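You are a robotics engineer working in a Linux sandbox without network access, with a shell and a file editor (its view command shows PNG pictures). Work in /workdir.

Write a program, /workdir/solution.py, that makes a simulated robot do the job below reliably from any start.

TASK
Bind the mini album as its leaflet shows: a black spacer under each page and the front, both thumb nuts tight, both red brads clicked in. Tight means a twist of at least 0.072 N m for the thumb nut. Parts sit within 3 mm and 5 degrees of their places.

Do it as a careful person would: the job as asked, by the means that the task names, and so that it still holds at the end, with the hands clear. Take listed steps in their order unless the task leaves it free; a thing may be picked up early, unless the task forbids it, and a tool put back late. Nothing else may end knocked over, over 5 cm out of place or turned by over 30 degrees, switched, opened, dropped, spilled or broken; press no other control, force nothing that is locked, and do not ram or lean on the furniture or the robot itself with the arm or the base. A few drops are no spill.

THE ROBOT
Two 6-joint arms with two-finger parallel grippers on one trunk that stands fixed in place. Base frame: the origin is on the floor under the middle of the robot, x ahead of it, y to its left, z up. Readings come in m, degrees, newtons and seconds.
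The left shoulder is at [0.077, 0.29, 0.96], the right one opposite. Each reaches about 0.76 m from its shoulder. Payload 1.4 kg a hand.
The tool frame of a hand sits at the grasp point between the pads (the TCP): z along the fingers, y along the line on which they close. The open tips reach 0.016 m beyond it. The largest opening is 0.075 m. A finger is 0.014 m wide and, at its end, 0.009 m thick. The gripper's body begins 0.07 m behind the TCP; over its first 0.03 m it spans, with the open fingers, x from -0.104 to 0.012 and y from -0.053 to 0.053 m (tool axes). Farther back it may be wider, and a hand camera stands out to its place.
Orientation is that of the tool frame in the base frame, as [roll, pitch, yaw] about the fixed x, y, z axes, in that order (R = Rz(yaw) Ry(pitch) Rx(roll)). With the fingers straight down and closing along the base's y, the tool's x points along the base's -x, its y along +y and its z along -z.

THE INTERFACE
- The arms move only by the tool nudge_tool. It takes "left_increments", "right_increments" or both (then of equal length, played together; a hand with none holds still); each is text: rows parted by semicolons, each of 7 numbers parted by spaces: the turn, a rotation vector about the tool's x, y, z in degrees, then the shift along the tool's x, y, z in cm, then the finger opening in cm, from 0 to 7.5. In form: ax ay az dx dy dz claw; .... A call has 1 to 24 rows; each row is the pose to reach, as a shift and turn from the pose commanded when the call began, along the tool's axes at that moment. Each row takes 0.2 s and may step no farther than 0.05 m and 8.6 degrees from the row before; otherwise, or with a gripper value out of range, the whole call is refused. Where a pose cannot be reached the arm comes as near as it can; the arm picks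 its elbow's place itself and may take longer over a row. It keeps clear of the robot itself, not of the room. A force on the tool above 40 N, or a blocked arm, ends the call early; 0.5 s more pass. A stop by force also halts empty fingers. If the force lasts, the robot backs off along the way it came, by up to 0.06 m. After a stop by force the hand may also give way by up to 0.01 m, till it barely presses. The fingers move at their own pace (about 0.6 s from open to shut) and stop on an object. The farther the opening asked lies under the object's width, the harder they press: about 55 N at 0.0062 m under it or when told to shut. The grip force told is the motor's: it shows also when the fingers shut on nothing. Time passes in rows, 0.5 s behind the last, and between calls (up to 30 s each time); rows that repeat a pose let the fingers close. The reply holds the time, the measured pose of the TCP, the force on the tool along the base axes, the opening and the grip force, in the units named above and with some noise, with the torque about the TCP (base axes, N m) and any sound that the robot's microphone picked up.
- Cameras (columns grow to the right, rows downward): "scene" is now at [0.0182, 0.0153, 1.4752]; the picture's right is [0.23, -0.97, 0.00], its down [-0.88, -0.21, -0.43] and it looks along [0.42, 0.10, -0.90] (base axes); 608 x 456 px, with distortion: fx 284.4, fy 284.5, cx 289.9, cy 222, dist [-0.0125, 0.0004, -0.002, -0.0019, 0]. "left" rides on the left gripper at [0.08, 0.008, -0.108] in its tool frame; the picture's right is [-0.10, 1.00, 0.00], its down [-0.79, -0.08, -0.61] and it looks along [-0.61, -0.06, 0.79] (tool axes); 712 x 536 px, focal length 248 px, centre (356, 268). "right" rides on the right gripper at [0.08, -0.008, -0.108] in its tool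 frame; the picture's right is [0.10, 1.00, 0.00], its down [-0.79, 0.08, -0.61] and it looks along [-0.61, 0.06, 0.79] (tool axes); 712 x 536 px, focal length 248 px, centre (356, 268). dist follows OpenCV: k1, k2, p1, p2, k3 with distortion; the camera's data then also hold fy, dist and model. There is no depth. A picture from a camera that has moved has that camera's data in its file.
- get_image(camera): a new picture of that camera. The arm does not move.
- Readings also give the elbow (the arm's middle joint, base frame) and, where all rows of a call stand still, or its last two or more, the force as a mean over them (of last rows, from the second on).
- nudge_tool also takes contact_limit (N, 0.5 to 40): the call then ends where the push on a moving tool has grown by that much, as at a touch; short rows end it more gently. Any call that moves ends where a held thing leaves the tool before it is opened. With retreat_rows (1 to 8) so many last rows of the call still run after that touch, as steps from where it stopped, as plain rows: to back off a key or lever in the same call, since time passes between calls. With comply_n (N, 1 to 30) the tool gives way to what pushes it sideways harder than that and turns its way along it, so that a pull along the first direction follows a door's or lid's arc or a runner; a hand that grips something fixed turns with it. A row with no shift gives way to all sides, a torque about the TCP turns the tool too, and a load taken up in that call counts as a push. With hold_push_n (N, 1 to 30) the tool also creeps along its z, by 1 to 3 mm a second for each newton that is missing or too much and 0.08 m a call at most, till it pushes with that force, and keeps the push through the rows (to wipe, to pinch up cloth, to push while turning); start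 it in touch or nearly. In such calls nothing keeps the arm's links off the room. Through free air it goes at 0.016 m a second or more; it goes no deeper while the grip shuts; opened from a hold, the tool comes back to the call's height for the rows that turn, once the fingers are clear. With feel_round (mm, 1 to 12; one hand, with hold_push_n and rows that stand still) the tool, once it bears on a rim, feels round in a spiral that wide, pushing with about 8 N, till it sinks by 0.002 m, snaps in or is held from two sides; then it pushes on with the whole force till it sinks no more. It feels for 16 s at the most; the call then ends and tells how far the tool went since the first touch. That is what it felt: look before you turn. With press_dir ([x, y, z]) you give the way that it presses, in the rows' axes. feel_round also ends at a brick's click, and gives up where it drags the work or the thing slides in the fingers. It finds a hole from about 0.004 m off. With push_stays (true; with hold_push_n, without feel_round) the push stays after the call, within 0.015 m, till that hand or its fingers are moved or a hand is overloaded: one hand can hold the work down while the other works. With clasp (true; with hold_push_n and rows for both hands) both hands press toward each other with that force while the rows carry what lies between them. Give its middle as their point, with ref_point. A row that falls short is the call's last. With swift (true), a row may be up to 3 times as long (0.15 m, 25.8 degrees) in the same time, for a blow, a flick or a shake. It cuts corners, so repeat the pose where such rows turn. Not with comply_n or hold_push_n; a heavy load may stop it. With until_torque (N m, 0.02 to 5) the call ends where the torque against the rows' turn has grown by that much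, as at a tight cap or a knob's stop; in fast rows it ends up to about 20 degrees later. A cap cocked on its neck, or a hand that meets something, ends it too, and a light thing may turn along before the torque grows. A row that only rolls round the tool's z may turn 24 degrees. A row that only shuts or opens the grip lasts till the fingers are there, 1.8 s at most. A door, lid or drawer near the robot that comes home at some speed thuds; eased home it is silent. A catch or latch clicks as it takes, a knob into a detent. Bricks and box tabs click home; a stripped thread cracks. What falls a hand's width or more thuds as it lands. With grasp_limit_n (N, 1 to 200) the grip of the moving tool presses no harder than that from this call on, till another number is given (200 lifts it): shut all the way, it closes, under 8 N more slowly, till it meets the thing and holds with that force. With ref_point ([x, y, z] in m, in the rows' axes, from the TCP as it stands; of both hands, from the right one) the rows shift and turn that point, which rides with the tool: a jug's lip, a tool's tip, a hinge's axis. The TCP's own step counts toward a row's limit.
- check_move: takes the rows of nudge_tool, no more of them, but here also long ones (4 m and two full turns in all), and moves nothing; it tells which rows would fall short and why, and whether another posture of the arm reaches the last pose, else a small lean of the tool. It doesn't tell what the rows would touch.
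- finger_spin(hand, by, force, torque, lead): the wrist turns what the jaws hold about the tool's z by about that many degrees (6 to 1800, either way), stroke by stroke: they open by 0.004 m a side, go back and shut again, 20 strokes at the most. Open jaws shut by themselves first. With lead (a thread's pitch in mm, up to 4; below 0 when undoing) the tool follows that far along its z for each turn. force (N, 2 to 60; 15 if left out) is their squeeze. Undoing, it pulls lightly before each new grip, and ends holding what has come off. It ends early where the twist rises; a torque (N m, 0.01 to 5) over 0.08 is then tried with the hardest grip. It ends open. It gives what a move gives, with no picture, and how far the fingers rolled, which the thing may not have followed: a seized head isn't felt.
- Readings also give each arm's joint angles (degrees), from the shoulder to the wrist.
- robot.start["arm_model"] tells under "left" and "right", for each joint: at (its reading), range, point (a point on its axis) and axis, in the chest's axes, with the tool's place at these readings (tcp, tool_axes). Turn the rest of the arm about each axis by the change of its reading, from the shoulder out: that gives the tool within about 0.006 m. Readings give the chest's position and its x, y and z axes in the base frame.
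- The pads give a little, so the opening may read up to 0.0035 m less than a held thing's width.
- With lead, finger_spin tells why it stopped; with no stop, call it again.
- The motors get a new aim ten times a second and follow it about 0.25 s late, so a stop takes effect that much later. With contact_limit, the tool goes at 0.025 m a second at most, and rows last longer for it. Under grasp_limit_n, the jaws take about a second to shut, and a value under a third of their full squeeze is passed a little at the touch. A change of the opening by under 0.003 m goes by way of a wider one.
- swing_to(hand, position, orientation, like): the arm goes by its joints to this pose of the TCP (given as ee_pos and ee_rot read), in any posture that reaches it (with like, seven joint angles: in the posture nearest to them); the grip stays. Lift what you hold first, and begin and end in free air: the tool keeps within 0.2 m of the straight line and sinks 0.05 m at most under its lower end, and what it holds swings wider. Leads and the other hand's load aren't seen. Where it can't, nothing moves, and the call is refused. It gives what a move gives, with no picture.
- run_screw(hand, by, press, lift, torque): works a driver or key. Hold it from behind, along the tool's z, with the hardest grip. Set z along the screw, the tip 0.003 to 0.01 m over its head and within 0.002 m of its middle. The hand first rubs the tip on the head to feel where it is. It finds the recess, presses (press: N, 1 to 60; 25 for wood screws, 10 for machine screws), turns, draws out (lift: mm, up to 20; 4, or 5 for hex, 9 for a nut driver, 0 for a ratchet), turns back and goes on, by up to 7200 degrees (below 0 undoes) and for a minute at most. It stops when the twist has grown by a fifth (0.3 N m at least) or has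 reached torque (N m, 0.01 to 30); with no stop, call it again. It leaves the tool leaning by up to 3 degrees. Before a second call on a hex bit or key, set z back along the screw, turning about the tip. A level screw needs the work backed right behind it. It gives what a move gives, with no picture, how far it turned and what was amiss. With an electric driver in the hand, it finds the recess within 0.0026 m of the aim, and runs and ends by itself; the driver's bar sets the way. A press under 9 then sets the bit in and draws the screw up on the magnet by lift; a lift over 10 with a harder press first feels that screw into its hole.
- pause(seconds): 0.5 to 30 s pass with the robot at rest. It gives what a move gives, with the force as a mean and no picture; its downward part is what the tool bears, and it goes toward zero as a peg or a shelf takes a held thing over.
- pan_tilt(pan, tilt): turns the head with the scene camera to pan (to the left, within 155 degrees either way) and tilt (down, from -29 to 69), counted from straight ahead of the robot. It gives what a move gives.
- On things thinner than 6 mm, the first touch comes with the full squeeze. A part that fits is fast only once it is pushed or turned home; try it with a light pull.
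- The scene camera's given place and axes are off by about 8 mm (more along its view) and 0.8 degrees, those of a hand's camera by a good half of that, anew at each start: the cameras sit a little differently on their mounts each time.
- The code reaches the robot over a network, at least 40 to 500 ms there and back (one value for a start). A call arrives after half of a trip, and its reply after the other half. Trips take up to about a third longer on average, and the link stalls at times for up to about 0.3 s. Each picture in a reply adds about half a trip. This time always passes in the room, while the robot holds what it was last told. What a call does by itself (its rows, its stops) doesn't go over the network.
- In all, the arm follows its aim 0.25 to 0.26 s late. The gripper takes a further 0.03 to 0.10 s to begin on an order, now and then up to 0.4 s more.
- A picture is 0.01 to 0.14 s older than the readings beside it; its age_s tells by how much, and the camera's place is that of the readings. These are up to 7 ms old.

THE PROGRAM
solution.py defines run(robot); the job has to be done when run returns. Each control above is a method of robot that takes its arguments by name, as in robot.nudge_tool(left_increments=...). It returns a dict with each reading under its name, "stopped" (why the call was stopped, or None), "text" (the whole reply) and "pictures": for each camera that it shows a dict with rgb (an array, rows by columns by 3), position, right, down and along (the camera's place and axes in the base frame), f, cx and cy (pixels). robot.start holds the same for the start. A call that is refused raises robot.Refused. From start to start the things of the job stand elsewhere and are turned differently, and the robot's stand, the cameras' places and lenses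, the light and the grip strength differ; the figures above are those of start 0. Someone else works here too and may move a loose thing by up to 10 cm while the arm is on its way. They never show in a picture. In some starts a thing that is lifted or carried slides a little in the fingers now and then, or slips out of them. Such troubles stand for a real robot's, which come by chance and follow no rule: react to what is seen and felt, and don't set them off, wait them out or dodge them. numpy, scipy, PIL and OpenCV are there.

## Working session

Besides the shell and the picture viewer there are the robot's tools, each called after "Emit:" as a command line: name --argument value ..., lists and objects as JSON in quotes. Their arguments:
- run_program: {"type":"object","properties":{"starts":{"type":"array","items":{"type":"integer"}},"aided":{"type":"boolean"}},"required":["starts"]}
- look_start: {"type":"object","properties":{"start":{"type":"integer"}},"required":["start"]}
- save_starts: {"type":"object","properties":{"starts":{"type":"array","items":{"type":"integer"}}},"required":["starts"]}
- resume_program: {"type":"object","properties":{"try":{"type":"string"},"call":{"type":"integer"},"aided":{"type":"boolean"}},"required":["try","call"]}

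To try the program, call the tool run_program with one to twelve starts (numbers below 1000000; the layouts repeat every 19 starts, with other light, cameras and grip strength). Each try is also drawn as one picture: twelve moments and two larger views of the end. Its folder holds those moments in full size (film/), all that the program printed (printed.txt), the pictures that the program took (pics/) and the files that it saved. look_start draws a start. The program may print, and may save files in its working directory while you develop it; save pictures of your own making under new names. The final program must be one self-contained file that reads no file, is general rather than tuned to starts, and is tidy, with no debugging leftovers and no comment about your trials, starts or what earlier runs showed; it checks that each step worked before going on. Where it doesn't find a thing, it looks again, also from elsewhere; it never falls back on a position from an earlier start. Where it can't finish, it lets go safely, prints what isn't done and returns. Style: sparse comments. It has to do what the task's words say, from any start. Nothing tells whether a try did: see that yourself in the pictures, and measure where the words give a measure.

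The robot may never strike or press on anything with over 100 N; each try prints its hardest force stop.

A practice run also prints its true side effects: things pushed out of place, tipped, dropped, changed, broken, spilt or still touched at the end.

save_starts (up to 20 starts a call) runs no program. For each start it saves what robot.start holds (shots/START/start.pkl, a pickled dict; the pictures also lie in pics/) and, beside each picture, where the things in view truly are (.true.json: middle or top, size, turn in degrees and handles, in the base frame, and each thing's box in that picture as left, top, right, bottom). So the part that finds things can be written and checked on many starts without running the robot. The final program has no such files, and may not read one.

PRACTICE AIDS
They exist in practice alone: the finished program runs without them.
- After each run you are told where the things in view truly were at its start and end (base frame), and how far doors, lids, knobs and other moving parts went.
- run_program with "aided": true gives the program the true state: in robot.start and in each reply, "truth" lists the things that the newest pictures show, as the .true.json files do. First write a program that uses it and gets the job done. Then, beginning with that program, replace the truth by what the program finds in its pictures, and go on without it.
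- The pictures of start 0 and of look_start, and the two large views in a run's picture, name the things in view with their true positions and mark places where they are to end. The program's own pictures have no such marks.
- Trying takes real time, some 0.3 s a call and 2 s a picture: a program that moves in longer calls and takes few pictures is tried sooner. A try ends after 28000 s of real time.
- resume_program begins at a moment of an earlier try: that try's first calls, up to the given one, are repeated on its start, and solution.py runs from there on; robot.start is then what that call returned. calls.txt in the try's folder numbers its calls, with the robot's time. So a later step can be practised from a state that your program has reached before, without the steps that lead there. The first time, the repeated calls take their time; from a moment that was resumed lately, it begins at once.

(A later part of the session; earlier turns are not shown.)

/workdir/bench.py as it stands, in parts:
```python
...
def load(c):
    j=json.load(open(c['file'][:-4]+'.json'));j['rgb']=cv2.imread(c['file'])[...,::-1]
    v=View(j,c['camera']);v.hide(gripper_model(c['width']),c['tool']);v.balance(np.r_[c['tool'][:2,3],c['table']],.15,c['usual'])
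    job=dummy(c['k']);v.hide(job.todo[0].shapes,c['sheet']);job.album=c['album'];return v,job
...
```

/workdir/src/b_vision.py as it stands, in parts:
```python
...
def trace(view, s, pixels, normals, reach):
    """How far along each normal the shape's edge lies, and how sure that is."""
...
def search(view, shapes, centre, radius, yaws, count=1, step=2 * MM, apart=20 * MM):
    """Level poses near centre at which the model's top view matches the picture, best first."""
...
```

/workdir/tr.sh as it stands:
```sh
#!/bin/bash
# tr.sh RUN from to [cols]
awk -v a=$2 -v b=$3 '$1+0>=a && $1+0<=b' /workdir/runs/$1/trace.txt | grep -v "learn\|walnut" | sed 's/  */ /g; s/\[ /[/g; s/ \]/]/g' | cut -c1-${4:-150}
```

```bash
cd /workdir && ./tr.sh 031_start236 773 824 190 | grep -v "lock" | head -60; cat replay.py | head -60; cat src/z_debug.py | sed -n 1,182p
```

```text
 773 go -> [392. -3. 843.] x2 off [0.6 0.86 2.79] [0.14 -0.19 0.19] F [0.2, -0.4, -0.5] w 25.6
 773 o112 black 0.89 177 [-1.17 0.13 -0.98 -0.08 0.58 0.07] 
 773 seated -> True [-1.47 0.36 -1.22 -0.02 0.63 0.04]
 773 bind ==== green call 469
 773 plan -> None
 773 plan -> green w58 cost 20 left grip [-4. 0. 13.] tilt 15
 773 plan -> green w58 cost 26 left grip [-0. 0. 12.] tilt 0
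 773 plan -> green w58 cost 26 left grip [-0. 0. 12.] tilt 0
 773 plan -> green w58 cost 20 left grip [-4. 0. 13.] tilt 15
 773 plan -> green w58 cost 27 left grip [-16. 0. 13.] tilt -15
 783 go -> [393. -3. 887.] x1 off [-0.18 0.01 -0.79] [-0.17 0.12 0.07] F [0.8, -0.2, -0.6] w 25.6
 786 go -> [255. -364. 1014.] x1 off [-3.2 1.83 -0.43] [-0.15 0. -0.12] F [0.3, 0.8, -0.3] w 25.6
 789 go -> [229. 205. 845.] x1 off [0.3 -1.39 0.24] [-0.02 0.48 0.11] F [0.7, -0.7, 0.6] w 75.0
 790 go -> [229. 205. 835.] x1 off [-0.69 -0.6 -0.04] [-0.04 0.06 0.12] F [-1.4, 0.1, 2.5] w 75.0
 790 o113 green 0.93 354 [-0. 0. 0.01 -0.03 0. 0.] (8 fits)
 790 o113 photo 1.0 117 [0.01 -0.08 0.18 -0.02 0.05 0.05] 
 790 sight -> True [214.1 197.1 776.5] yaw -136.9 lean 0.5
 790 take -> False
 790 bind ==== green call 474
 790 plan -> None
 790 plan -> green w58 cost 14 left grip [-4. 0. 13.] tilt 15
 790 plan -> green w58 cost 20 left grip [-0. 0. 12.] tilt 0
 790 plan -> green w58 cost 20 left grip [-0. 0. 12.] tilt 0
 790 plan -> green w58 cost 14 left grip [-4. 0. 13.] tilt 15
 790 plan -> green w58 cost 41 left grip [-55. 0. 12.] tilt 0
 798 go -> [228. 204. 845.] x1 off [1.43 0.03 1.07] [-0.17 -0.66 -0.14] F [-0.6, -0.3, -0.7] w 75.0
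 800 go -> [254. 235. 845.] x1 off [-0.68 0.18 -0.32] [0.09 0.32 0.08] F [3.7, -2.3, -0.1] w 75.0
 801 go -> [254. 235. 833.] x1 off [-1.84 0.55 -1.84] [0.15 0.1 0.08] F [-1.1, -2.3, 1.9] w 75.0
 801 o114 green 0.99 420 [-0. 0. 0.01 -0.03 -0.01 -0.] (2 fits)
 801 o114 photo 0.98 161 [0. -0.06 0.18 -0.01 0.01 0.05] 
 801 sight -> True [215.6 198.5 775.8] yaw -136.6 lean 0.4
 801 take -> False
 801 bind ==== green call 478
 801 plan -> None
 801 plan -> green w58 cost 14 left grip [-4. 0. 13.] tilt 15
 801 plan -> green w58 cost 20 left grip [-0. 0. 12.] tilt 0
 801 plan -> green w58 cost 20 left grip [-0. 0. 12.] tilt 0
 801 plan -> green w58 cost 14 left grip [-4. 0. 13.] tilt 15
 801 plan -> green w58 cost 21 left grip [-16. 0. 13.] tilt -15
 809 go -> [252. 235. 845.] x1 off [3.59 -0.79 2.69] [-0.18 -0.68 -0.07] F [1.1, -1.4, -0.8] w 75.0
 810 go -> [227. 209. 845.] x1 off [-2.3 0.58 -0.54] [0.14 0.77 -0.42] F [3.4, -1.3, -2.0] w 75.0
 812 go -> [227. 209. 833.] x1 off [-0.87 -0.33 -0.8] [-0.09 0.29 0.12] F [0.0, 0.2, 0.6] w 75.0
 812 o115 green 0.93 360 [-0. 0. -0. -0.04 -0. -0.] (8 fits)
 812 o115 photo 0.99 119 [-0.03 -0.08 0.13 -0. 0.02 0.07] 
 812 sight -> True [213.7 196.7 776.6] yaw -137.0 lean 0.5
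 812 take -> False
 812 bind ==== green call 482
 812 plan -> None
 812 plan -> green w58 cost 14 left grip [-4. 0. 13.] tilt 15
 812 plan -> green w58 cost 20 left grip [-0. 0. 12.] tilt 0
 812 plan -> green w58 cost 20 left grip [-0. 0. 12.] tilt 0
 812 plan -> green w58 cost 14 left grip [-4. 0. 13.] tilt 15
 812 plan -> green w58 cost 38 left grip [-48. 0. 12.] tilt 0
 820 go -> [226. 209. 845.] x1 off [3.01 -0.35 1.78] [-0.03 -0.81 0.14] F [-0.1, 0.4, -1.2] w 75.0
 822 go -> [249. 229. 845.] x1 off [-1.79 0.01 -0.04] [-0.28 -0.06 0.01] F [0.4, 0.1, 0.5] w 75.0
 823 go -> [249. 229. 833.] x1 off [-2.57 0.35 -2.39] [0.55 0.64 -0.1] F [-1.5, 1.0, 1.5] w 75.0
 823 o116 green 0.98 410 [0. 0.01 -0.02 -0.02 0.03 0.01] (2 fits)
 823 o116 photo 0.99 153 [-0. -0.05 0.21 0.01 0.01 0.02] 
 823 sight -> True [215.5 197.5 776.] yaw -136.8 lean 0.4
 823 take -> False
from lib import *
import os
class Run:
    def __init__(s,d):
        s.d=d='runs/'+d;s.L=pickle.load(open(d+'/log.pkl','rb'));s.looks={}
        P=sorted([f for f in os.listdir(d+'/pics') if f.endswith('.png') and 'scene' not in f and not f.startswith('000')],key=lambda f:int(f.split('_')[0]))
        for l,f in zip([l for l in s.L if l[0]=='look'],P): s.looks[l[1]]=(l,d+'/pics/'+f)
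    def view(s,n):
        l,f=s.looks[n];j=json.load(open(f[:-4]+'.json'));j['rgb']=cv2.imread(f)[...,::-1]
        v=View(j,l[4]);v.tool,v.width,v.held,v.side,v.table=l[5],l[7],l[11],l[2],l[12];v.hide(gripper_model(l[7]),l[5]);return v.balance(np.r_[l[5][:2,3],l[12]],.15)
    def fits(s,n,colour):
        F=[l for l in s.L if l[0]=='fit' and l[1]==n and l[2][0]==colour]
        l=max(F,key=lambda l:l[5][2]);return s.looks[n][0][4]@inv(l[3])@l[5][0],l[5][2]
def crop(v,p,r,sc=6,gain=125):
    u=v.project(np.array(p)).astype(int);im=np.clip(v.rgb[...,::-1]*gain,0,255).astype('u1');im=np.pad(im,((200,200),(200,200),(0,0)));u=u+200
    return cv2.resize(im[u[1]-r[1]:u[1]+r[1],u[0]-r[0]:u[0]+r[0]],None,fx=sc,fy=sc,interpolation=cv2.INTER_CUBIC)


# ---- dev only
import pickle, traceback, time as _time
np.set_printoptions(suppress=True, linewidth=200, precision=2)
_U = spread(1, 1, 1, 1)
_S = dict(n=0, job=None, depth=0, t=0)
_LOG = []
_F = open('trace.txt', 'w')


def _p(*a):
    print('%5.0f' % _S['t'], ' ' * _S['depth'], *a, flush=True, file=_F)


def _draw(view, items, sc=2, pad=25):
    im = cv2.resize(np.clip(view.rgb[..., ::-1] * 125, 0, 255).astype('u1'), None, fx=sc, fy=sc, interpolation=cv2.INTER_CUBIC); U = []
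    for shapes, C, hidden in items:
        keep = view.hidden; view.hidden = hidden
        for s, p, n in outline(view, shapes, C):
            if len(p) < 3: continue
            u = view.pixels(apply(C, p)); o, w = trace(view, s, u, n, 2); U.append(u)
            for a, b, c in zip(u, o, w): cv2.circle(im, tuple(np.round(((a + .5) * sc - .5) * 4).astype(int)), 3, (0, 255, 0) if c > .3 and abs(b) < 1 else (0, 0, 255), -1, cv2.LINE_AA, 2)
        view.hidden = keep
    return im


def _flush():
    v = _S.get('view')
    if v is not None and v.fits:
        items = [(s, C, h) for sc, s, C, h in v.fits.values()]
        im = _draw(v, items)
        cv2.imwrite('o%03d.jpg' % v.num, im if v.dist is not None else im[::-1, ::-1][230:, 200:-200], [1, 85])
    _S['view'] = None


_init0 = View.__init__
def _init(self, picture, camera):
    _init0(self, picture, camera); _flush(); _S['n'] += 1; self.num = _S['n']; self.fits = {}; _S['view'] = self
View.__init__ = _init
_fit0 = fit
def fit(view, shapes, start, sigma, reaches=(5, 4, 3, 2, 1.5)):
    f = _fit0(view, shapes, start, sigma, reaches)
    k = (shapes[0].colour, len(shapes))
    if reaches[-1] <= 1.5:
        if f.score >= view.fits.get(k, (0,))[0]: view.fits[k] = (f.score, shapes, inv(view.camera) @ f.T, view.hidden.copy())
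        _LOG.append(('fit', view.num, k, view.camera, start, f))
        if _S.get('quiet') != view.num or 1: _S.setdefault('fits', []).append((view.num, k[0], round(f.score, 2), f.seen, twist(inv(start) @ f.T) / _U))
    return f
_look0 = Arm.look
def _look(self, table):
    v = _look0(self, table)
    _LOG.append(('look', v.num, self.side, v.picture if _KEEP else None, v.camera, self.tool(), self.mount, self.width, self.q, self.lag, self.read, self.held, table, _S['t']))
    return v
Arm.look = _look
_KEEP = False


def _fits():
    F = _S.pop('fits', [])
    best = {}
    for f in F: best.setdefault(f[:2], []).append(f)
    for k, L in best.items():
        b = max(L, key=lambda f: f[2]); _p('  o%03d' % b[0], *b[1:], '(%d fits)' % len(L) if len(L) > 1 else '')


def _wrap(cls, name, after=None, before=None, nest=True):
    if not hasattr(cls, name): return
    f0 = getattr(cls, name)
    def f(self, *a, **k):
        if before: _fits(); _p(name, before(self, *a, **k))
        _S['depth'] += nest
        try: r = f0(self, *a, **k)
        except Trouble as e:
            _fits(); _p(name, 'TROUBLE', e); raise
        finally: _S['depth'] -= nest
        if after: _fits(); _p(name, '->', after(self, r, *a, **k))
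        return r
    setattr(cls, name, f)


def _xyz(T): return 'None' if T is None else '%s yaw %.1f lean %.1f' % (np.round(T[:3, 3] * 1000, 1), yaw_of(T) / DEG, lean_of(T) / DEG)
_sense0 = Arm.sense
def _sense(self, reply):
    _sense0(self, reply); _S['t'] = reply['t']
    _LOG.append(('sense', self.side, self.q, self.read, reply[self.side + '_wrist_force'], reply[self.side + '_wrist_torque'], self.width, reply['t']))
    txt = reply['text']
    for line in txt.split('\n'):
        if line.strip() and not line.startswith(('t:', 'left_', 'right_', 'chest', 'head pan', 'arm_model')) and 'stops so far' not in line and 'joints allow' not in line and _S['calls']: _p('TEXT', line[:600])
    if reply['stopped']: _p('STOPPED', reply['stopped'])
Arm.sense = _sense
_step0 = Arm.step
def _step(self, goal, pace, **k):
    q0, s0 = self.link(), self.slack
    r = _step0(self, goal, pace, **k)
    _LOG.append(('step', self.side, q0, goal, self.link(), s0))
    _S['steps'] = _S.get('steps', 0) + 1
    return r
Arm.step = _step
def _goafter(self, r, target, *a, **k):
    T = self.tool(); n = _S.pop('steps', 0)
    return '%s x%d off %s %s F %s w %.1f' % (np.round(target[:3, 3] * 1000), n, (T - target)[:3, 3] * 1000, turn_of(T @ inv(target)) / DEG, self.reply[self.side + '_wrist_force'], self.width * 1000)
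_wrap(Arm, 'go', _goafter, nest=False)
def _playafter(self, r, path, forces=0, **k):
    T = self.tool(); target = path[-1]; A = _S['job'].album[:3, :3].T
    _S['yaw'] = yaw_of(T)
    return '%s off %s %s F %s M %s w %.1f f %.1f %s' % (r, A @ (T - target)[:3, 3] * 1000, A @ turn_of(T @ inv(target)) / DEG, self.reply[self.side + '_wrist_force'], self.reply[self.side + '_wrist_torque'], self.width * 1000, np.max(forces), k.get('until_torque', ''))
_wrap(Arm, 'play', _playafter, nest=False)
_wrap(Arm, 'feel', None, lambda s, top, sway, *a: 'sway %s' % np.round(abs(sway @ _S['job'].album[:3, :2]).sum(0) * 1000, 1), nest=False)
_wrap(Job, 'knob_height', lambda s, r, arm, nut, seat: '%s hand %s head %.0f' % (r and round(r * 1000, 2), apply(inv(seat) @ arm.tool(), (0, 0, TIP * MM)) * 1000, s.heading(arm, seat) / DEG), nest=False)
_wrap(Job, 'turn', lambda s, r, arm, nut, seat, a, *b, **k: '%.2f a %.0f sum %.0f head %.1f g %s' % (r / DEG, a / DEG, nut.turned / DEG, s.heading(arm, seat) / DEG, arm.reply[arm.side + '_grip_force']), nest=False)
_wrap(Job, 'seated', lambda s, r, arm, sheet, goal: '%s %s' % (r, twist(inv(goal) @ sheet.T) / _U), nest=False)
_wrap(Job, 'find', lambda s, r, k, *a: _xyz(k.T), lambda s, k, *a: k.name)
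_wrap(Job, 'topple', None, lambda s, *a: '==== TOPPLE')
_wrap(Arm, 'grip', lambda s, r, *a, **k: 'w %.1f f %s' % (s.width * 1000, s.reply[s.side + '_grip_force']), nest=False)
_learn0 = Arm.learn
def _learn(self, view, found, known):
    rel = inv(view.camera) @ found.T; b = twist(inv(known) @ self.actual(view.link) @ self.mount @ rel) / _U
    _learn0(self, view, found, known); _fits()
    _p('learn', b, '->', twist(inv(known) @ view.camera @ rel) / _U)
Arm.learn = _learn
_wrap(Job, 'calibrate', lambda s, r, a: '%s J %s sag %s base %s tool %s' % (a.side, a.errors[:6] / DEG, a.errors[6:9] / DEG, a.errors[9:12] / MM, a.errors[12:18] / _U))
_wrap(Job, 'find_album', lambda s, r: _xyz(s.album) + '\n' + '\n'.join('      %s %s' % (h.name, _xyz(h.T)) for h in s.todo))
_wrap(Job, 'sight_knob', lambda s, r, arm, k, *a: '%s %s sd %s' % (r, _xyz(k.T), np.sqrt(np.diag(k.doubt)) * 1000), nest=False)
_wrap(Job, 'sight_fellow', lambda s, r, a, b, k: _xyz(k.T))
_wrap(Job, 'tow', lambda s, r, a, b, k: _xyz(k.T))
_wrap(Job, 'scout', lambda s, r, k: _xyz(k.T))
_wrap(Job, 'recover', lambda s, r, k: _xyz(k.T), lambda s, k: k.name)
_wrap(Job, 'plan', lambda s, r, sheet, *a: r and '%s w%.0f cost %.0f %s grip %s tilt %.0f' % (sheet.name, sheet.width / MM, r[0], r[1].side, np.round(r[2][:3, 3] * 1000), np.degrees(np.arcsin(r[2][2, 0])) * -1), nest=False)
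_wrap(Job, 'sight', lambda s, r, arm, sheet, *a: '%s %s' % (r, _xyz(sheet.T)), nest=False)
_wrap(Job, 'check', lambda s, r, arm, part: (s.hole_offsets(arm, part) / MM).ravel() if isinstance(part, Sheet) else '%s rz %.1f' % (s.album[:3, :3].T @ s.offset(arm, s.album @ s.seat(part)) / MM, arm.read[2, 3] / MM), nest=False)
_wrap(Job, 'enter', lambda s, r, *a: 'in' if r else 'NOT IN', lambda s, arm, k, *a: k.name)
_wrap(Job, 'push_home', lambda s, r, *a: r, lambda s, *a: '')
_wrap(Job, 'take', lambda s, r, *a: r)
_wrap(Job, 'drag', None, lambda s, k: '==== DRAG')
_wrap(Job, 'bring_home', None, lambda s, k: '==== HOME')
_wrap(Job, 'true_up', lambda s, r: '==== trued', lambda s: '==== TRUEUP')
_wrap(Job, 'find_back', lambda s, r, *a: '==== back %s' % (None if r is None else twist(inv(s.album) @ r) / _U))
_wrap(Job, 'shift_back', None, lambda s, *a: '==== SHIFT')
_wrap(Job, 'gaps', lambda s, r, *a: r if r is None else r / MM, nest=False)
_wrap(Job, 'pat', None, lambda s, a, *r: r)
for _n in ('bind', 'screw_on', 'click_in'): _wrap(Job, _n, None, lambda s, part: '==== %s call %d' % (part.name, _S['calls']))
def _truth(things):
    A = inv(level((.377, -.026, .76), -45 * DEG)); out = []
    for t in things['things'] if isinstance(things, dict) else things:
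        p = apply(A, t['centre']) * 1000
        if norm(p[:2]) < 70 and t['name'] in _S.get('watch', ('thumb nut', 'berry brad', 'album back', 'album front')):
            out.append('%s %s y%.0f t%.0f' % (t['name'].split()[1], np.round(p, 1), t['yaw'], t['tilt']))
    if out: _p('TRUE', ' | '.join(out))
_asl0 = find_aslant
def find_aslant(view, shapes, centre, radius):
    r = _asl0(view, shapes, centre, radius); _S.pop('fits', None)
    for T in r:
        f = _fit0(view, shapes, T, spread(1, 1, 1, 1), (2, 1.5)); _p('==== aslant o%03d' % view.num, _xyz(T), 'score %.2f agree %.2f' % (f.score, agreement(view, shapes, T)))
    if not r: _p('==== aslant o%03d none' % view.num)
    return r
_lock0 = lock_on
def lock_on(view, shapes, T, shifts):
    r = _lock0(view, shapes, T, shifts); _p('  lock', (r[0] - T)[:3, 3] * 1000, round(r[1], 2)); return r
class _Cap(Exception): pass
class _Proxy:
    def __init__(s, r): s.r = r; s.start = r.start; s.Refused = r.Refused
    def __getattr__(s, n):
        def f(**k):
            _S['calls'] += 1
            if _S['t'] > _S.get('cap', 1e9): raise _Cap('cap')
            r = getattr(s.r, n)(**k)
            if n == 'get_image' and 'truth' in r: _truth(r['truth'])
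            return r
        return f
_S['calls'] = 0
_run0 = run
_Job0 = Job.__init__
def _Job(self, robot):
    _Job0(self, robot); _S['job'] = self
    if '_patch' in globals(): _patch(self, robot.start)
Job.__init__ = _Job
def run(robot):
    try: _run0(_Proxy(robot))
    except _Cap: print('cap; left', len(_S['job'].todo))
    except Exception: _fits(); print(traceback.format_exc()[-400:]); _p(traceback.format_exc())
    _flush(); pickle.dump([tuple(tuple(x) if isinstance(x, Fit) else x for x in l) for l in _LOG], open('log.pkl', 'wb'))
```

```bash
cd /workdir && ./tr.sh 031_start237 820 1050 170 | grep -v "lock\| go ->\| o[0-9][0-9][0-9] " | head -120
```

```text
 820 seated -> True [-0.46 0.12 0.03 -0.08 -0.65 0.47]
 820 bind ==== green call 460
 820 plan -> None
 820 plan -> green w58 cost 20 left grip [-5. 0. 13.] tilt 20
 820 plan -> green w58 cost 28 right grip [-12. 0. 12.] tilt 0
 820 plan -> green w58 cost 29 right grip [-0. 0. 12.] tilt 0
 820 plan -> green w58 cost 21 left grip [-5. 0. 13.] tilt 20
 820 plan -> green w58 cost 21 left grip [-16. 0. 13.] tilt -15
 835 sight -> True [205.6 193. 757.7] yaw -140.5 lean 0.4
 835 take -> False
 835 bind ==== green call 465
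 835 plan -> None
 835 plan -> green w58 cost 20 left grip [-5. 0. 13.] tilt 20
 835 plan -> green w58 cost 28 right grip [-12. 0. 12.] tilt 0
 835 plan -> green w58 cost 29 right grip [-0. 0. 12.] tilt 0
 835 plan -> green w58 cost 21 left grip [-5. 0. 13.] tilt 20
 835 plan -> green w58 cost 41 left grip [-51. 0. 12.] tilt -10
 850 sight -> True [205.5 193.2 757.2] yaw -140.6 lean 0.5
 854 sight -> True [205.2 193.8 758.1] yaw -140.5 lean 0.6
 857 grip -> w 56.4 f 52.8
 857 take -> True
 867 grip -> w 66.3 f 0.0
 869 bind ==== green call 482
 869 plan -> green w58 cost 20 left grip [-5. 0. 13.] tilt 20
 880 sight -> True [272.3 128.1 756.7] yaw -140.5 lean 0.6
 882 sight -> True [272. 128. 756.8] yaw -140.5 lean 0.5
 885 grip -> w 56.6 f 52.3
 885 take -> True
 892 TEXT stopped in row 15 (left hand): the held thing left the tool; the commanded pose is now the measured one
 892 STOPPED stopped in row 15 (left hand): the held thing left the tool; the commanded pose is now the measured one
 892 go TROUBLE the left arm was stopped: stopped in row 15 (left hand): the held thing left the tool; the commanded pose is now the measured one
 892 bind TROUBLE the left arm was stopped: stopped in row 15 (left hand): the held thing left the tool; the commanded pose is now the measured one
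 892 recover green
 893 grip -> w 0.1 f 40.9
 895 recover -> None
 895 find green
 904 find -> [299.8 22. 760.5] yaw -117.4 lean 36.5
 904 bind ==== green call 500
 904 bring_home ==== HOME
 904 plan -> green w34 cost 69 left grip [-20. -8. 16.] tilt -28
 920 sight -> True [297.1 22.5 763.] yaw -117.1 lean 36.5
 922 sight -> True [296.2 22.5 763.6] yaw -117.1 lean 36.2
 928 take TROUBLE something is in the way of the fingers
 928 bring_home TROUBLE something is in the way of the fingers
 928 bind TROUBLE something is in the way of the fingers
 928 recover green
 929 grip -> w 42.5 f 0.1
 930 recover -> [296.2 22.5 763.6] yaw -117.1 lean 36.2
 930 bind ==== green call 512
 930 bring_home ==== HOME
 930 plan -> green w34 cost 75 left grip [-30. -8. 16.] tilt -22
 940 sight -> True [296.6 22.1 763.] yaw -117.2 lean 36.5
 943 sight -> True [296.3 22.8 763.9] yaw -117.2 lean 36.5
 948 take TROUBLE something is in the way of the fingers
 948 bring_home TROUBLE something is in the way of the fingers
 948 bind TROUBLE something is in the way of the fingers
 948 recover green
 949 grip -> w 42.3 f 0.1
 950 recover -> [296.3 22.8 763.9] yaw -117.2 lean 36.5
 950 bind ==== green call 525
 950 bring_home ==== HOME
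 950 plan -> green w58 cost 42 right grip [-44. 0. 13.] tilt 15
 963 sight -> True [300.3 23.7 763.7] yaw -118.1 lean 36.6
 965 sight -> True [299.7 23.9 763.4] yaw -118.2 lean 36.4
 970 take TROUBLE something is in the way of the fingers
 970 bring_home TROUBLE something is in the way of the fingers
 970 bind TROUBLE something is in the way of the fingers
 970 recover green
 972 grip -> w 66.7 f 0.1
 973 recover -> [299.7 23.9 763.4] yaw -118.2 lean 36.4
 973 bind ==== green call 537
 973 bring_home ==== HOME
 973 plan -> green w58 cost 48 right grip [-43. 0. 13.] tilt 20
 976 sight -> True [299.8 23.6 763.5] yaw -118.4 lean 36.6
 980 sight -> True [299.4 24. 763.4] yaw -118.2 lean 36.3
 985 take TROUBLE something is in the way of the fingers
 985 bring_home TROUBLE something is in the way of the fingers
 985 bind TROUBLE something is in the way of the fingers
 985 recover green
 986 grip -> w 66.7 f 0.1
 988 recover -> [299.4 24. 763.4] yaw -118.2 lean 36.3
 988 bind ==== green call 547
 988 bring_home ==== HOME
 988 drag ==== DRAG
 988 plan -> None
 988 drag TROUBLE the green lies out of reach
 988 bring_home TROUBLE the green lies out of reach
 988 bind TROUBLE the green lies out of reach
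 988 recover green
 992 grip -> w 19.7 f 0.0
 992 recover -> None
 992 find green
 994 find -> [300.1 21.1 762.5] yaw -117.8 lean 36.8
 994 bind ==== green call 550
 994 bring_home ==== HOME
 994 drag ==== DRAG
 994 plan -> None
 994 drag TROUBLE the green lies out of reach
 994 bring_home TROUBLE the green lies out of reach
 994 bind TROUBLE the green lies out of reach
 994 recover green
 1001 grip -> w 20.3 f 0.1
 1001 recover -> None
 1001 find green
 1001 find -> [300.4 21.3 762.6] yaw -117.7 lean 37.0
 1001 bind ==== green call 552
 1001 bring_home ==== HOME
 1001 drag ==== DRAG
 1001 plan -> None
 1001 drag TROUBLE the green lies out of reach
 1001 bring_home TROUBLE the green lies out of reach
 1001 bind TROUBLE the green lies out of reach
 1001 recover green
 1008 grip -> w 20.3 f 0.1
 1008 recover -> None
 1008 find green
 1010 find -> [301.4 21.2 763.2] yaw -117.7 lean 36.9
 1010 bind ==== green call 555
 1010 bring_home ==== HOME
 1010 drag ==== DRAG
```

```bash
cd /workdir && ./tr.sh 031_start235 1100 1420 170 | grep -v "lock\| o[0-9][0-9][0-9] " | grep -v " go ->" | head -150
```

```text
 1102 play -> None off [-2.36 -0.82 -5.42] [-0.89 0.25 -0.01] F [-0.7, -3.0, 0.9] M [0.02, -0.06, 0.0] w 56.5 f 2.2 
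 1102 check -> [-1.51 -1.29 -12.3 -1.51 -1.42 -12.43]
 1105 grip -> w 66.6 f 0.0
 1107 seated -> True [-1.16 -0.14 -0.68 0.91 -0.21 -0.16]
 1107 bind ==== spacer call 591
 1107 plan -> spacer w16 cost 12 right grip [-5. 0. 13.] tilt 20
 1113 sight -> False [409.5 117.1 756.5] yaw 48.6 lean 0.0
 1113 take -> False
 1113 find spacer
 1126 find -> [383.9 18.9 752.4] yaw 134.3 lean 0.0
 1126 bind ==== spacer call 598
 1126 plan -> spacer w16 cost 7 left grip [4. -0. 13.] tilt 15
 1130 sight -> True [392. 8.7 745.2] yaw 134.1 lean 1.1
 1133 sight -> True [391.6 8.5 742.7] yaw 134.1 lean 1.6
 1140 take TROUBLE something is in the way of the fingers
 1140 bind TROUBLE something is in the way of the fingers
 1140 recover spacer
 1141 grip -> w 33.7 f 0.3
 1143 recover -> [391.6 8.5 742.7] yaw 134.1 lean 1.6
 1143 bind ==== spacer call 609
 1143 plan -> spacer w16 cost 22 right grip [-7. 0. 13.] tilt 25
 1155 sight -> True [393.6 7.2 743.8] yaw 134.1 lean 1.3
 1157 sight -> True [394.1 6.5 744.4] yaw 134.2 lean 1.1
 1162 take TROUBLE something is in the way of the fingers
 1162 bind TROUBLE something is in the way of the fingers
 1162 recover spacer
 1164 grip -> w 33.5 f 0.1
 1166 recover -> [394.1 6.5 744.4] yaw 134.2 lean 1.1
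 1166 bind ==== spacer call 621
 1166 plan -> spacer w16 cost 22 right grip [-4. 0. 13.] tilt 15
 1167 sight -> True [393.5 7.2 743.1] yaw 134.2 lean 0.9
 1169 sight -> True [393.4 7.6 742.2] yaw 134.2 lean 0.6
 1175 take TROUBLE something is in the way of the fingers
 1175 bind TROUBLE something is in the way of the fingers
 1175 recover spacer
 1176 grip -> w 33.5 f 0.0
 1178 recover -> [393.4 7.6 742.2] yaw 134.2 lean 0.6
 1178 bind ==== spacer call 630
 1178 plan -> spacer w16 cost 36 right grip [-5. 0. 13.] tilt 20
 1179 sight -> True [393.1 7.5 743.2] yaw 134.2 lean 0.6
 1182 sight -> True [393.8 7.3 742.1] yaw 134.3 lean 0.6
 1186 take TROUBLE something is in the way of the fingers
 1186 bind TROUBLE something is in the way of the fingers
 1186 recover spacer
 1187 grip -> w 33.8 f 0.0
 1188 recover -> [393.8 7.3 742.1] yaw 134.3 lean 0.6
 1188 bind ==== spacer call 638
 1188 plan -> spacer w16 cost 53 left grip [31. -0. 12.] tilt 35
 1188 plan -> None
 1200 sight -> True [390.4 10.5 742.9] yaw 134.3 lean 0.8
 1205 sight -> True [390.7 10.4 743.8] yaw 134.6 lean 0.3
 1210 take TROUBLE something is in the way of the fingers
 1210 bind TROUBLE something is in the way of the fingers
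 1210 recover spacer
 1211 grip -> w 33.7 f 0.0
 1213 recover -> [390.7 10.4 743.8] yaw 134.6 lean 0.3
 1213 bind ==== spacer call 650
 1213 plan -> spacer w16 cost 60 right grip [-8. 0. 12.] tilt 30
 1213 plan -> None
 1226 sight -> False [390.7 10.4 743.8] yaw 134.6 lean 0.3
 1226 take -> False
 1226 find spacer
 1253 find -> [-50.4 -26.6 756.5] yaw 45.6 lean 0.0
 1253 true_up ==== TRUEUP
 1258 find_back -> ==== back None
 1258 find_back -> ==== back None
 1263 find_back -> ==== back None
 1268 find_back -> ==== back None
 1272 find_back -> ==== back None
 1276 find_back -> ==== back None
 1276 true_up -> ==== trued
 1276 bind ==== spacer call 678
 1276 plan -> None
 1276 plan -> None
 1276 bind TROUBLE the spacer lies out of reach
 1276 recover spacer
 1280 grip -> w 33.8 f 0.1
 1280 recover -> None
 1280 find spacer
 1283 TEXT right hand out of reach, approached as far as the arm can: row 12 (row 12: the arm would meet the robot's body; short by 0.027 m and 5.0 degrees)
 1290 TEXT left hand out of reach, approached as far as the arm can: row 9 (row 9: the arm would meet the robot's body; short by 0.027 m and 7.0 degrees)
 1290 go TROUBLE the left arm falls short of a pose
 1329 find -> None
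 1329 find spacer
 1333 TEXT right hand out of reach, approached as far as the arm can: row 9 (row 9: the arm would meet the robot's body; short by 0.016 m and 4.0 degrees)
 1333 go TROUBLE the right arm falls short of a pose
 1339 TEXT left hand out of reach, approached as far as the arm can: row 8 (row 8: the arm would meet the robot's body; short by 0.012 m and 3.0 degrees)
 1339 go TROUBLE the left arm falls short of a pose
 1378 find -> None
 1378 find spacer
 1382 TEXT right hand out of reach, approached as far as the arm can: row 9 (row 9: the arm would meet the robot's body; short by 0.014 m and 4.0 degrees)
 1382 go TROUBLE the right arm falls short of a pose
 1388 TEXT left hand out of reach, approached as far as the arm can: row 8 (row 8: the arm would meet the robot's body; short by 0.009 m and 3.0 degrees)
 1388 go TROUBLE the left arm falls short of a pose
```

View /workdir/runs/031_start235/film.png

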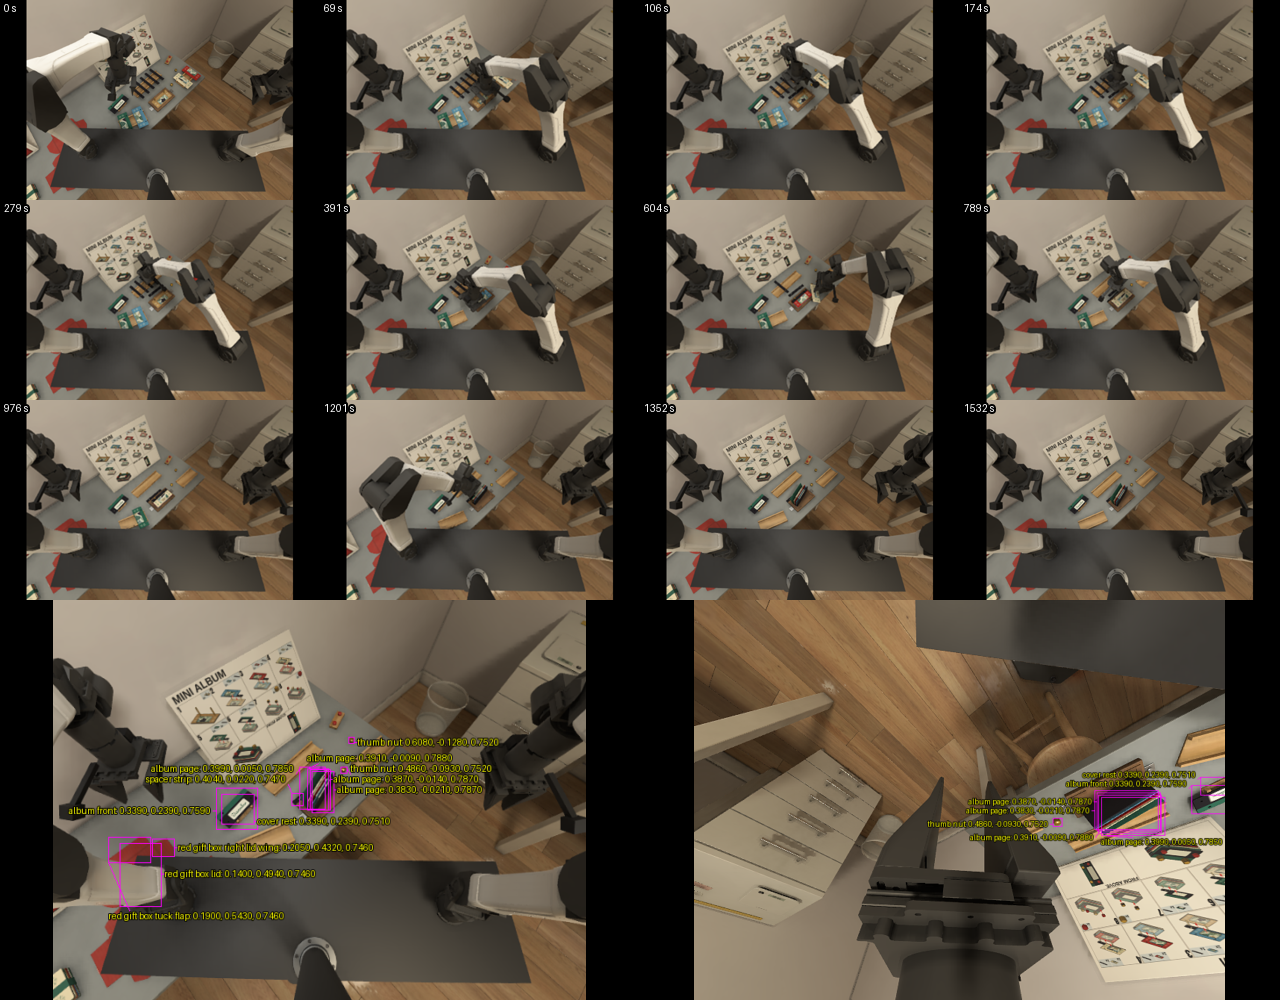

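```bash
cd /workdir && ./tr.sh 031_start235 85 345 170 | grep -v "lock\| o[0-9][0-9][0-9] " | grep -v " go ->\|recover\|bind \|bring_home" | head -120
```

```text
 90 grip -> w 14.7 f 51.0
 90 take -> True
 98 grip -> w 28.6 f 0.1
 100 grip -> w 0.0 f 39.2
 100 ==== DROP spacer 17
 101 grip -> w 0.0 f 39.8
 102 find spacer
 106 find -> [414.5 -5.3 743.6] yaw 132.5 lean 12.8
 106 plan -> spacer w16 cost 62 right grip [13. 0. 12.] tilt 35
 116 sight -> True [415.9 -5.5 745.1] yaw 133.0 lean 11.6
 120 sight -> True [415.4 -5.5 744.6] yaw 133.0 lean 10.2
 126 take TROUBLE something is in the way of the fingers
 127 grip -> w 25.3 f 0.0
 129 plan -> spacer w16 cost 73 right grip [45. -0. 13.] tilt 20
 138 sight -> True [414.6 -4.6 744.7] yaw 132.9 lean 5.8
 140 sight -> True [414.7 -3.9 744.4] yaw 133.1 lean 4.8
 146 take TROUBLE something is in the way of the fingers
 148 grip -> w 25.1 f 0.1
 149 drag ==== DRAG
 149 plan -> spacer w0 cost 11 right grip [-4. 0. 13.] tilt 15
 158 sight -> True [415.3 -4.6 743.5] yaw 133.0 lean 4.1
 160 sight -> True [415.2 -4.5 744.3] yaw 132.9 lean 3.2
 169 play -> None off [-10.16 -11.61 -0.54] [-2.76 1.6 -0.03] F [-5.3, -1.7, 4.3] M [0.0, 0.02, -0.01] w 4.3 f 3.5 
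 172 find spacer
 178 find -> [422.6 -5.7 744.2] yaw 132.7 lean 11.3
 178 plan -> spacer w16 cost 16 right grip [8. -0. 12.] tilt 30
 187 sight -> True [420.7 -5.3 745.] yaw 132.6 lean 3.9
 190 sight -> True [420.1 -4.2 744.5] yaw 132.8 lean 2.4
 195 take TROUBLE something is in the way of the fingers
 196 grip -> w 25.3 f 0.1
 198 plan -> spacer w16 cost 20 right grip [-8. 0. 12.] tilt 30
 202 TEXT right hand out of reach, approached as far as the arm can: row 13 (row 13: joint 4 at its end (1 is at the shoulder); short by 0.002 m and 7.0 degrees)
 202 go TROUBLE the right arm falls short of a pose
 202 take TROUBLE the right arm falls short of a pose
 203 grip -> w 25.3 f 0.2
 203 plan -> spacer w16 cost 24 right grip [-9. 0. 12.] tilt 35
 205 TEXT right hand out of reach, approached as far as the arm can: row 3 (row 3: joint 4 at its end (1 is at the shoulder); short by 0.003 m and 7.0 degrees)
 205 go TROUBLE the right arm falls short of a pose
 205 take TROUBLE the right arm falls short of a pose
 206 grip -> w 25.3 f 0.1
 206 plan -> spacer w16 cost 31 right grip [9. -0. 12.] tilt 35
 212 sight -> True [421.3 -4.9 744.5] yaw 132.7 lean 0.8
 215 sight -> True [420.5 -5. 744.4] yaw 132.8 lean 0.5
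 221 take TROUBLE something is in the way of the fingers
 222 grip -> w 25.6 f 0.0
 224 drag ==== DRAG
 224 plan -> spacer w0 cost 13 right grip [-4. 0. 13.] tilt 15
 227 TEXT right hand out of reach, approached as far as the arm can: row 11 (row 11: joint 4 at its end (1 is at the shoulder); short by 0.001 m and 6.0 degrees)
 227 go TROUBLE the right arm falls short of a pose
 227 drag TROUBLE the right arm falls short of a pose
 228 grip -> w 19.9 f 0.0
 228 drag ==== DRAG
 228 plan -> spacer w0 cost 13 right grip [-4. 0. 13.] tilt 15
 230 TEXT right hand out of reach, approached as far as the arm can: row 3 (row 3: joint 4 at its end (1 is at the shoulder); short by 0.002 m and 7.0 degrees)
 230 go TROUBLE the right arm falls short of a pose
 230 drag TROUBLE the right arm falls short of a pose
 231 grip -> w 19.5 f 0.0
 231 drag ==== DRAG
 231 plan -> spacer w0 cost 13 right grip [-4. 0. 13.] tilt 15
 237 sight -> True [421.2 -4.9 743.8] yaw 132.7 lean 1.2
 239 sight -> True [421. -4.8 744.5] yaw 132.7 lean 1.2
 246 play -> None off [-6.85 -9.29 -0.37] [-2.47 1.13 -0.01] F [-3.8, -1.5, 3.8] M [0.0, 0.04, -0.04] w 3.1 f 3.5 
 250 find spacer
 255 TEXT right hand out of reach, approached as far as the arm can: row 11 (row 11: joint 4 at its end (1 is at the shoulder); short by 0.003 m and 3.0 degrees)
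 255 go TROUBLE the right arm falls short of a pose
 255 find TROUBLE the right arm falls short of a pose
 256 grip -> w 20.2 f 0.0
 256 find spacer
 258 find -> [491.9 63.6 755.5] yaw 46.9 lean 0.9
 258 plan -> spacer w16 cost 12 right grip [-8. 0. 12.] tilt 30
 267 sight -> True [489.5 62.3 758.2] yaw 46.7 lean 0.2
 270 sight -> True [489.2 61.8 757.6] yaw 46.6 lean 0.1
 276 play -> None off [-0.26 -6.2 -7.44] [-1. -0.07 -0.12] F [7.0, 5.3, 1.2] M [-0.06, 0.1, -0.01] w 25.0 f 1.5 
 278 grip -> w 15.0 f 30.3
 279 grip -> w 14.6 f 51.3
 279 take -> True
 289 grip -> w 24.7 f 0.1
 291 true_up ==== TRUEUP
 295 find_back -> ==== back [0.06 0.17 -0.38 -0.53 0.11 0.08]
 295 true_up -> ==== trued
 295 plan -> spacer w16 cost 16 right grip [-8. 0. 12.] tilt 30
 301 sight -> True [552.8 -6.9 756.1] yaw 48.3 lean 0.3
 304 sight -> True [552.2 -7.7 756.2] yaw 48.3 lean 0.4
 308 grip -> w 14.6 f 51.5
 308 take -> True
 316 check -> [-1.03 -10.84 13.12 -1.03 -11.43 13.79]
 318 check -> [1.17 -0.05 3.2 1.17 0.08 3.06]
 318 feel sway [2.5 2.5]
 324 play -> None off [-1.3 -1.5 -4.73] [-0.49 0.19 -0.17] F [-0.6, -2.5, 0.3] M [0.0, -0.04, 0.01] w 14.6 f 2.2 
 324 check -> [-1.3 -1.12 -3.88 -1.3 -1.25 -4.54]
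 324 feel sway [1.7 1.7]
 330 play -> None off [-0.54 -1.3 -3.59] [-0.35 0.16 -0.14] F [-1.6, -2.3, -0.1] M [0.01, -0.01, 0.04] w 14.6 f 2.2 
 330 check -> [-0.73 -0.95 -10.33 -0.74 -1.24 -10.43]
 334 play -> None off [-1.72 0.4 0.64] [-0.19 -0.05 -0.01] F [0.3, 0.6, 1.3] M [0.02, 0.02, 0.02] w 14.6 f 0.0 
 334 check -> [-1.76 -0.2 -32.01 -1.76 -0.13 -31.85]
 337 grip -> w 24.6 f 0.0
 339 seated -> True [-1.07 0.73 0.8 -0.1 -0.04 -0.08]
 339 plan -> blue w58 cost 34 right grip [-45. 0. 12.] tilt 10
```

```bash
cd /workdir && ./tr.sh 031_start235 195 258 230 | grep -v "lock\| o[0-9][0-9][0-9] " | head -70; cat > an110.py <<'E'
import pickle,sys,numpy as np
np.set_printoptions(suppress=True,precision=1,linewidth=200)
L=pickle.load(open('runs/%s/log.pkl'%sys.argv[1],'rb'));a,b=float(sys.argv[2]),float(sys.argv[3]);t=0
for l in L:
    if l[0]=='sense':
        t=l[-1]
        if a<=t<=b: print('%.1f'%t,l[1],np.degrees(l[2]),l[3][:3,3]*1000)
    if l[0]=='step' and a<=t<=b: print('    step from',np.degrees(l[2]),'to',np.degrees(l[3]))
E
python3 an110.py 031_start235 195 207; python3 - <<'E'
import pickle
s=pickle.load(open('/workdir/shots/0/start.pkl','rb'))
print(s['arm_model']['right']['range'])
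E
```

```text
 195 take TROUBLE something is in the way of the fingers
 195 bring_home TROUBLE something is in the way of the fingers
 195 bind TROUBLE something is in the way of the fingers
 195 recover spacer
 196 grip -> w 25.3 f 0.1
 198 go -> [422. 8. 834.] x2 off [0.5 0.62 -3.33] [-0.06 0.08 0.05] F [-0.5, -0.2, -0.8] w 25.3
 198 recover -> [420.1 -4.2 744.5] yaw 132.8 lean 2.4
 198 bind ==== spacer call 95
 198 bring_home ==== HOME
 198 plan -> spacer w16 cost 20 right grip [-8. 0. 12.] tilt 30
 202 TEXT right hand out of reach, approached as far as the arm can: row 13 (row 13: joint 4 at its end (1 is at the shoulder); short by 0.002 m and 7.0 degrees)
 202 go TROUBLE the right arm falls short of a pose
 202 take TROUBLE the right arm falls short of a pose
 202 bring_home TROUBLE the right arm falls short of a pose
 202 bind TROUBLE the right arm falls short of a pose
 202 recover spacer
 203 grip -> w 25.3 f 0.2
 203 recover -> [420.1 -4.2 744.5] yaw 132.8 lean 2.4
 203 bind ==== spacer call 97
 203 bring_home ==== HOME
 203 plan -> spacer w16 cost 24 right grip [-9. 0. 12.] tilt 35
 205 TEXT right hand out of reach, approached as far as the arm can: row 3 (row 3: joint 4 at its end (1 is at the shoulder); short by 0.003 m and 7.0 degrees)
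 205 go TROUBLE the right arm falls short of a pose
 205 take TROUBLE the right arm falls short of a pose
 205 bring_home TROUBLE the right arm falls short of a pose
 205 bind TROUBLE the right arm falls short of a pose
 205 recover spacer
 206 grip -> w 25.3 f 0.1
 206 recover -> [420.1 -4.2 744.5] yaw 132.8 lean 2.4
 206 bind ==== spacer call 99
 206 bring_home ==== HOME
 206 plan -> spacer w16 cost 31 right grip [9. -0. 12.] tilt 35
 210 go -> [413. 2. 822.] x3 off [-0.63 0.41 -0.33] [-0.05 0.02 0.36] F [2.6, 2.9, -0.7] w 25.3
 212 go -> [413. 2. 802.] x1 off [0.14 -1.59 -3.16] [-0.46 0.19 -0.42] F [-5.8, -8.3, 0.7] w 25.3
 212 sight -> True [421.3 -4.9 744.5] yaw 132.7 lean 0.8
 215 go -> [415. 2. 771.] x2 off [-1.32 -0.57 -0.82] [-0.25 0.16 0.] F [-5.8, -8.3, 1.0] w 25.3
 215 sight -> True [420.5 -5. 744.4] yaw 132.8 lean 0.5
 218 go -> [414. 2. 761.] x2 off [-0.5 0.34 7.71] [-0.53 -0.23 0.31] F [-2.6, -2.5, 6.6] w 25.4
 221 take TROUBLE something is in the way of the fingers
 221 bring_home TROUBLE something is in the way of the fingers
 221 bind TROUBLE something is in the way of the fingers
 221 recover spacer
 222 grip -> w 25.6 f 0.0
 224 go -> [422. 9. 834.] x2 off [0.1 0.21 -3.6] [-0.11 0.13 -0.02] F [-0.8, -1.0, -0.6] w 25.6
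 224 recover -> [420.5 -5. 744.4] yaw 132.8 lean 0.5
 224 bind ==== spacer call 110
 224 bring_home ==== HOME
 224 drag ==== DRAG
 224 plan -> spacer w0 cost 13 right grip [-4. 0. 13.] tilt 15
 227 TEXT right hand out of reach, approached as far as the arm can: row 11 (row 11: joint 4 at its end (1 is at the shoulder); short by 0.001 m and 6.0 degrees)
 227 go TROUBLE the right arm falls short of a pose
 227 drag TROUBLE the right arm falls short of a pose
 227 bring_home TROUBLE the right arm falls short of a pose
 227 bind TROUBLE the right arm falls short of a pose
 227 recover spacer
 228 grip -> w 19.9 f 0.0
 228 recover -> [420.5 -5. 744.4] yaw 132.8 lean 0.5
 228 bind ==== spacer call 112
 228 bring_home ==== HOME
 228 drag ==== DRAG
 228 plan -> spacer w0 cost 13 right grip [-4. 0. 13.] tilt 15
 230 TEXT right hand out of reach, approached as far as the arm can: row 3 (row 3: joint 4 at its end (1 is at the shoulder); short by 0.002 m and 7.0 degrees)
 230 go TROUBLE the right arm falls short of a pose
 230 drag TROUBLE the right arm falls short of a pose
 230 bring_home TROUBLE the right arm falls short of a pose
 230 bind TROUBLE the right arm falls short of a pose
 230 recover spacer
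 231 grip -> w 19.5 f 0.0
 231 recover -> [420.5 -5. 744.4] yaw 132.8 lean 0.5
 231 bind ==== spacer call 114
195.3 right [ 46.3  55.9  68.9  52.  119.4  94.6] [430.8  25.1 778. ]
    step from [ 45.9  56.2  68.8  53.8 118.9  93.7] to [ 45.9  56.2  68.8  53.8 118.9  93.7]
196.5 right [ 46.3  55.9  68.9  52.  119.4  94.6] [430.8  25.1 777.9]
198.5 right [ 46.3  51.7  63.1  62.  119.3  94.5] [431.   25.4 835.7]
    step from [ 46.1  55.9  68.9  52.  119.4  94.6] to [ 46.1  51.2  63.3  62.3 119.4  94.6]
202.2 right [40.9 74.9 17.4 85.7 95.1 16.8] [430.4  18.1 836.5]
    step from [ 46.1  51.7  63.1  62.  119.3  94.5] to [  33.1   54.8   59.1   68.7   58.  -100.8]
203.3 right [40.9 74.8 17.5 85.6 95.1 16.8] [430.9  18.  836.9]
204.9 right [40.3 76.3 14.6 87.4 91.4  6.8] [429.3  14.9 836.8]
    step from [41.  74.8 17.5 85.6 95.1 16.8] to [  31.3   56.9   56.2   71.9   53.2 -103.7]
206.1 right [40.3 76.3 14.7 87.4 91.4  6.8] [429.3  14.9 836.8]
[[-148.0, 173.0], [-88.0, 118.0], [0.0, 0.0], [2.0, 175.0], [-88.0, 88.0], [2.0, 178.0], [-118.0, 118.0]]
```

```bash
cd /workdir && for r in 020 021 022 023 024 025 026 027 028 029 030 031; do echo "$r: $(ls -d runs/${r}_* | wc -l) runs; $(cat runs/${r}_*/trace.txt 2>/dev/null | grep -c 'at its end') at-end; $(cat runs/${r}_*/trace.txt 2>/dev/null | grep -c 'meet the robot') body"; done; grep -l 'at its end' runs/02*/trace.txt runs/03*/trace.txt; grep -h "out of reach, appr" runs/02[0-9]*/trace.txt runs/03*/trace.txt | sed 's/.*(row [0-9]*: //; s/; short.*//' | sort | uniq -c
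```

```text
020: 12 runs; 0 at-end; 0 body
021: 10 runs; 0 at-end; 0 body
022: 12 runs; 0 at-end; 0 body
023: 12 runs; 2 at-end; 0 body
024: 6 runs; 0 at-end; 0 body
025: 8 runs; 1 at-end; 0 body
026: 6 runs; 2 at-end; 0 body
027: 12 runs; 0 at-end; 0 body
028: 12 runs; 0 at-end; 0 body
029: 2 runs; 0 at-end; 0 body
030: 9 runs; 0 at-end; 0 body
031: 8 runs; 10 at-end; 10 body
runs/023_start86/trace.txt
runs/025_start96/trace.txt
runs/026_start103/trace.txt
runs/031_start234/trace.txt
runs/031_start235/trace.txt
     15 joint 4 at its end (1 is at the shoulder)
     10 the arm would meet the robot's body
```

```bash
cd /workdir && cat > an111.py <<'E'
import glob,re,sys
# longest streaks of failed takes for a sheet that had not fallen
for d in sorted(glob.glob('runs/0[12]*_start*')+glob.glob('runs/03*_start*')):
    try: L=open(d+'/trace.txt').read().split('\n')
    except Exception: continue
    name=None;n=0;fell=False;out=[]
    for l in L:
        m=re.search(r'bind ==== (\w+)',l)
        if m: name=m.group(1)
        if 'DROP' in l or 'left the tool' in l: fell=True
        if 'take -> False' in l and not fell: n+=1
        if 'seated -> True' in l:
            if n>1: out.append((name,n))
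            n=0;fell=False
    if n>1: out.append((name,n,'end'))
    if out: print(d,out)
E
python3 an111.py | tail -40
```

```text
runs/012_start12 [('front', 3, 'end')]
runs/017_start19 [('red', 2)]
runs/017_start21 [('red', 2), ('spacer', 2)]
runs/017_start22 [('spacer', 3)]
runs/017_start24 [('spacer', 2), ('red', 2), ('spacer', 2)]
runs/017_start26 [('blue', 2), ('spacer', 2)]
runs/017_start27 [('spacer', 2)]
runs/017_start29 [('spacer', 2)]
runs/018_start36 [('green', 3, 'end')]
runs/020_start50 [('spacer', 13, 'end')]
runs/020_start55 [('spacer', 2), ('spacer', 3)]
runs/023_start86 [('spacer', 2, 'end')]
runs/030_start144 [('green', 2)]
runs/031_start235 [('spacer', 2, 'end')]
runs/031_start236 [('green', 24, 'end')]
```

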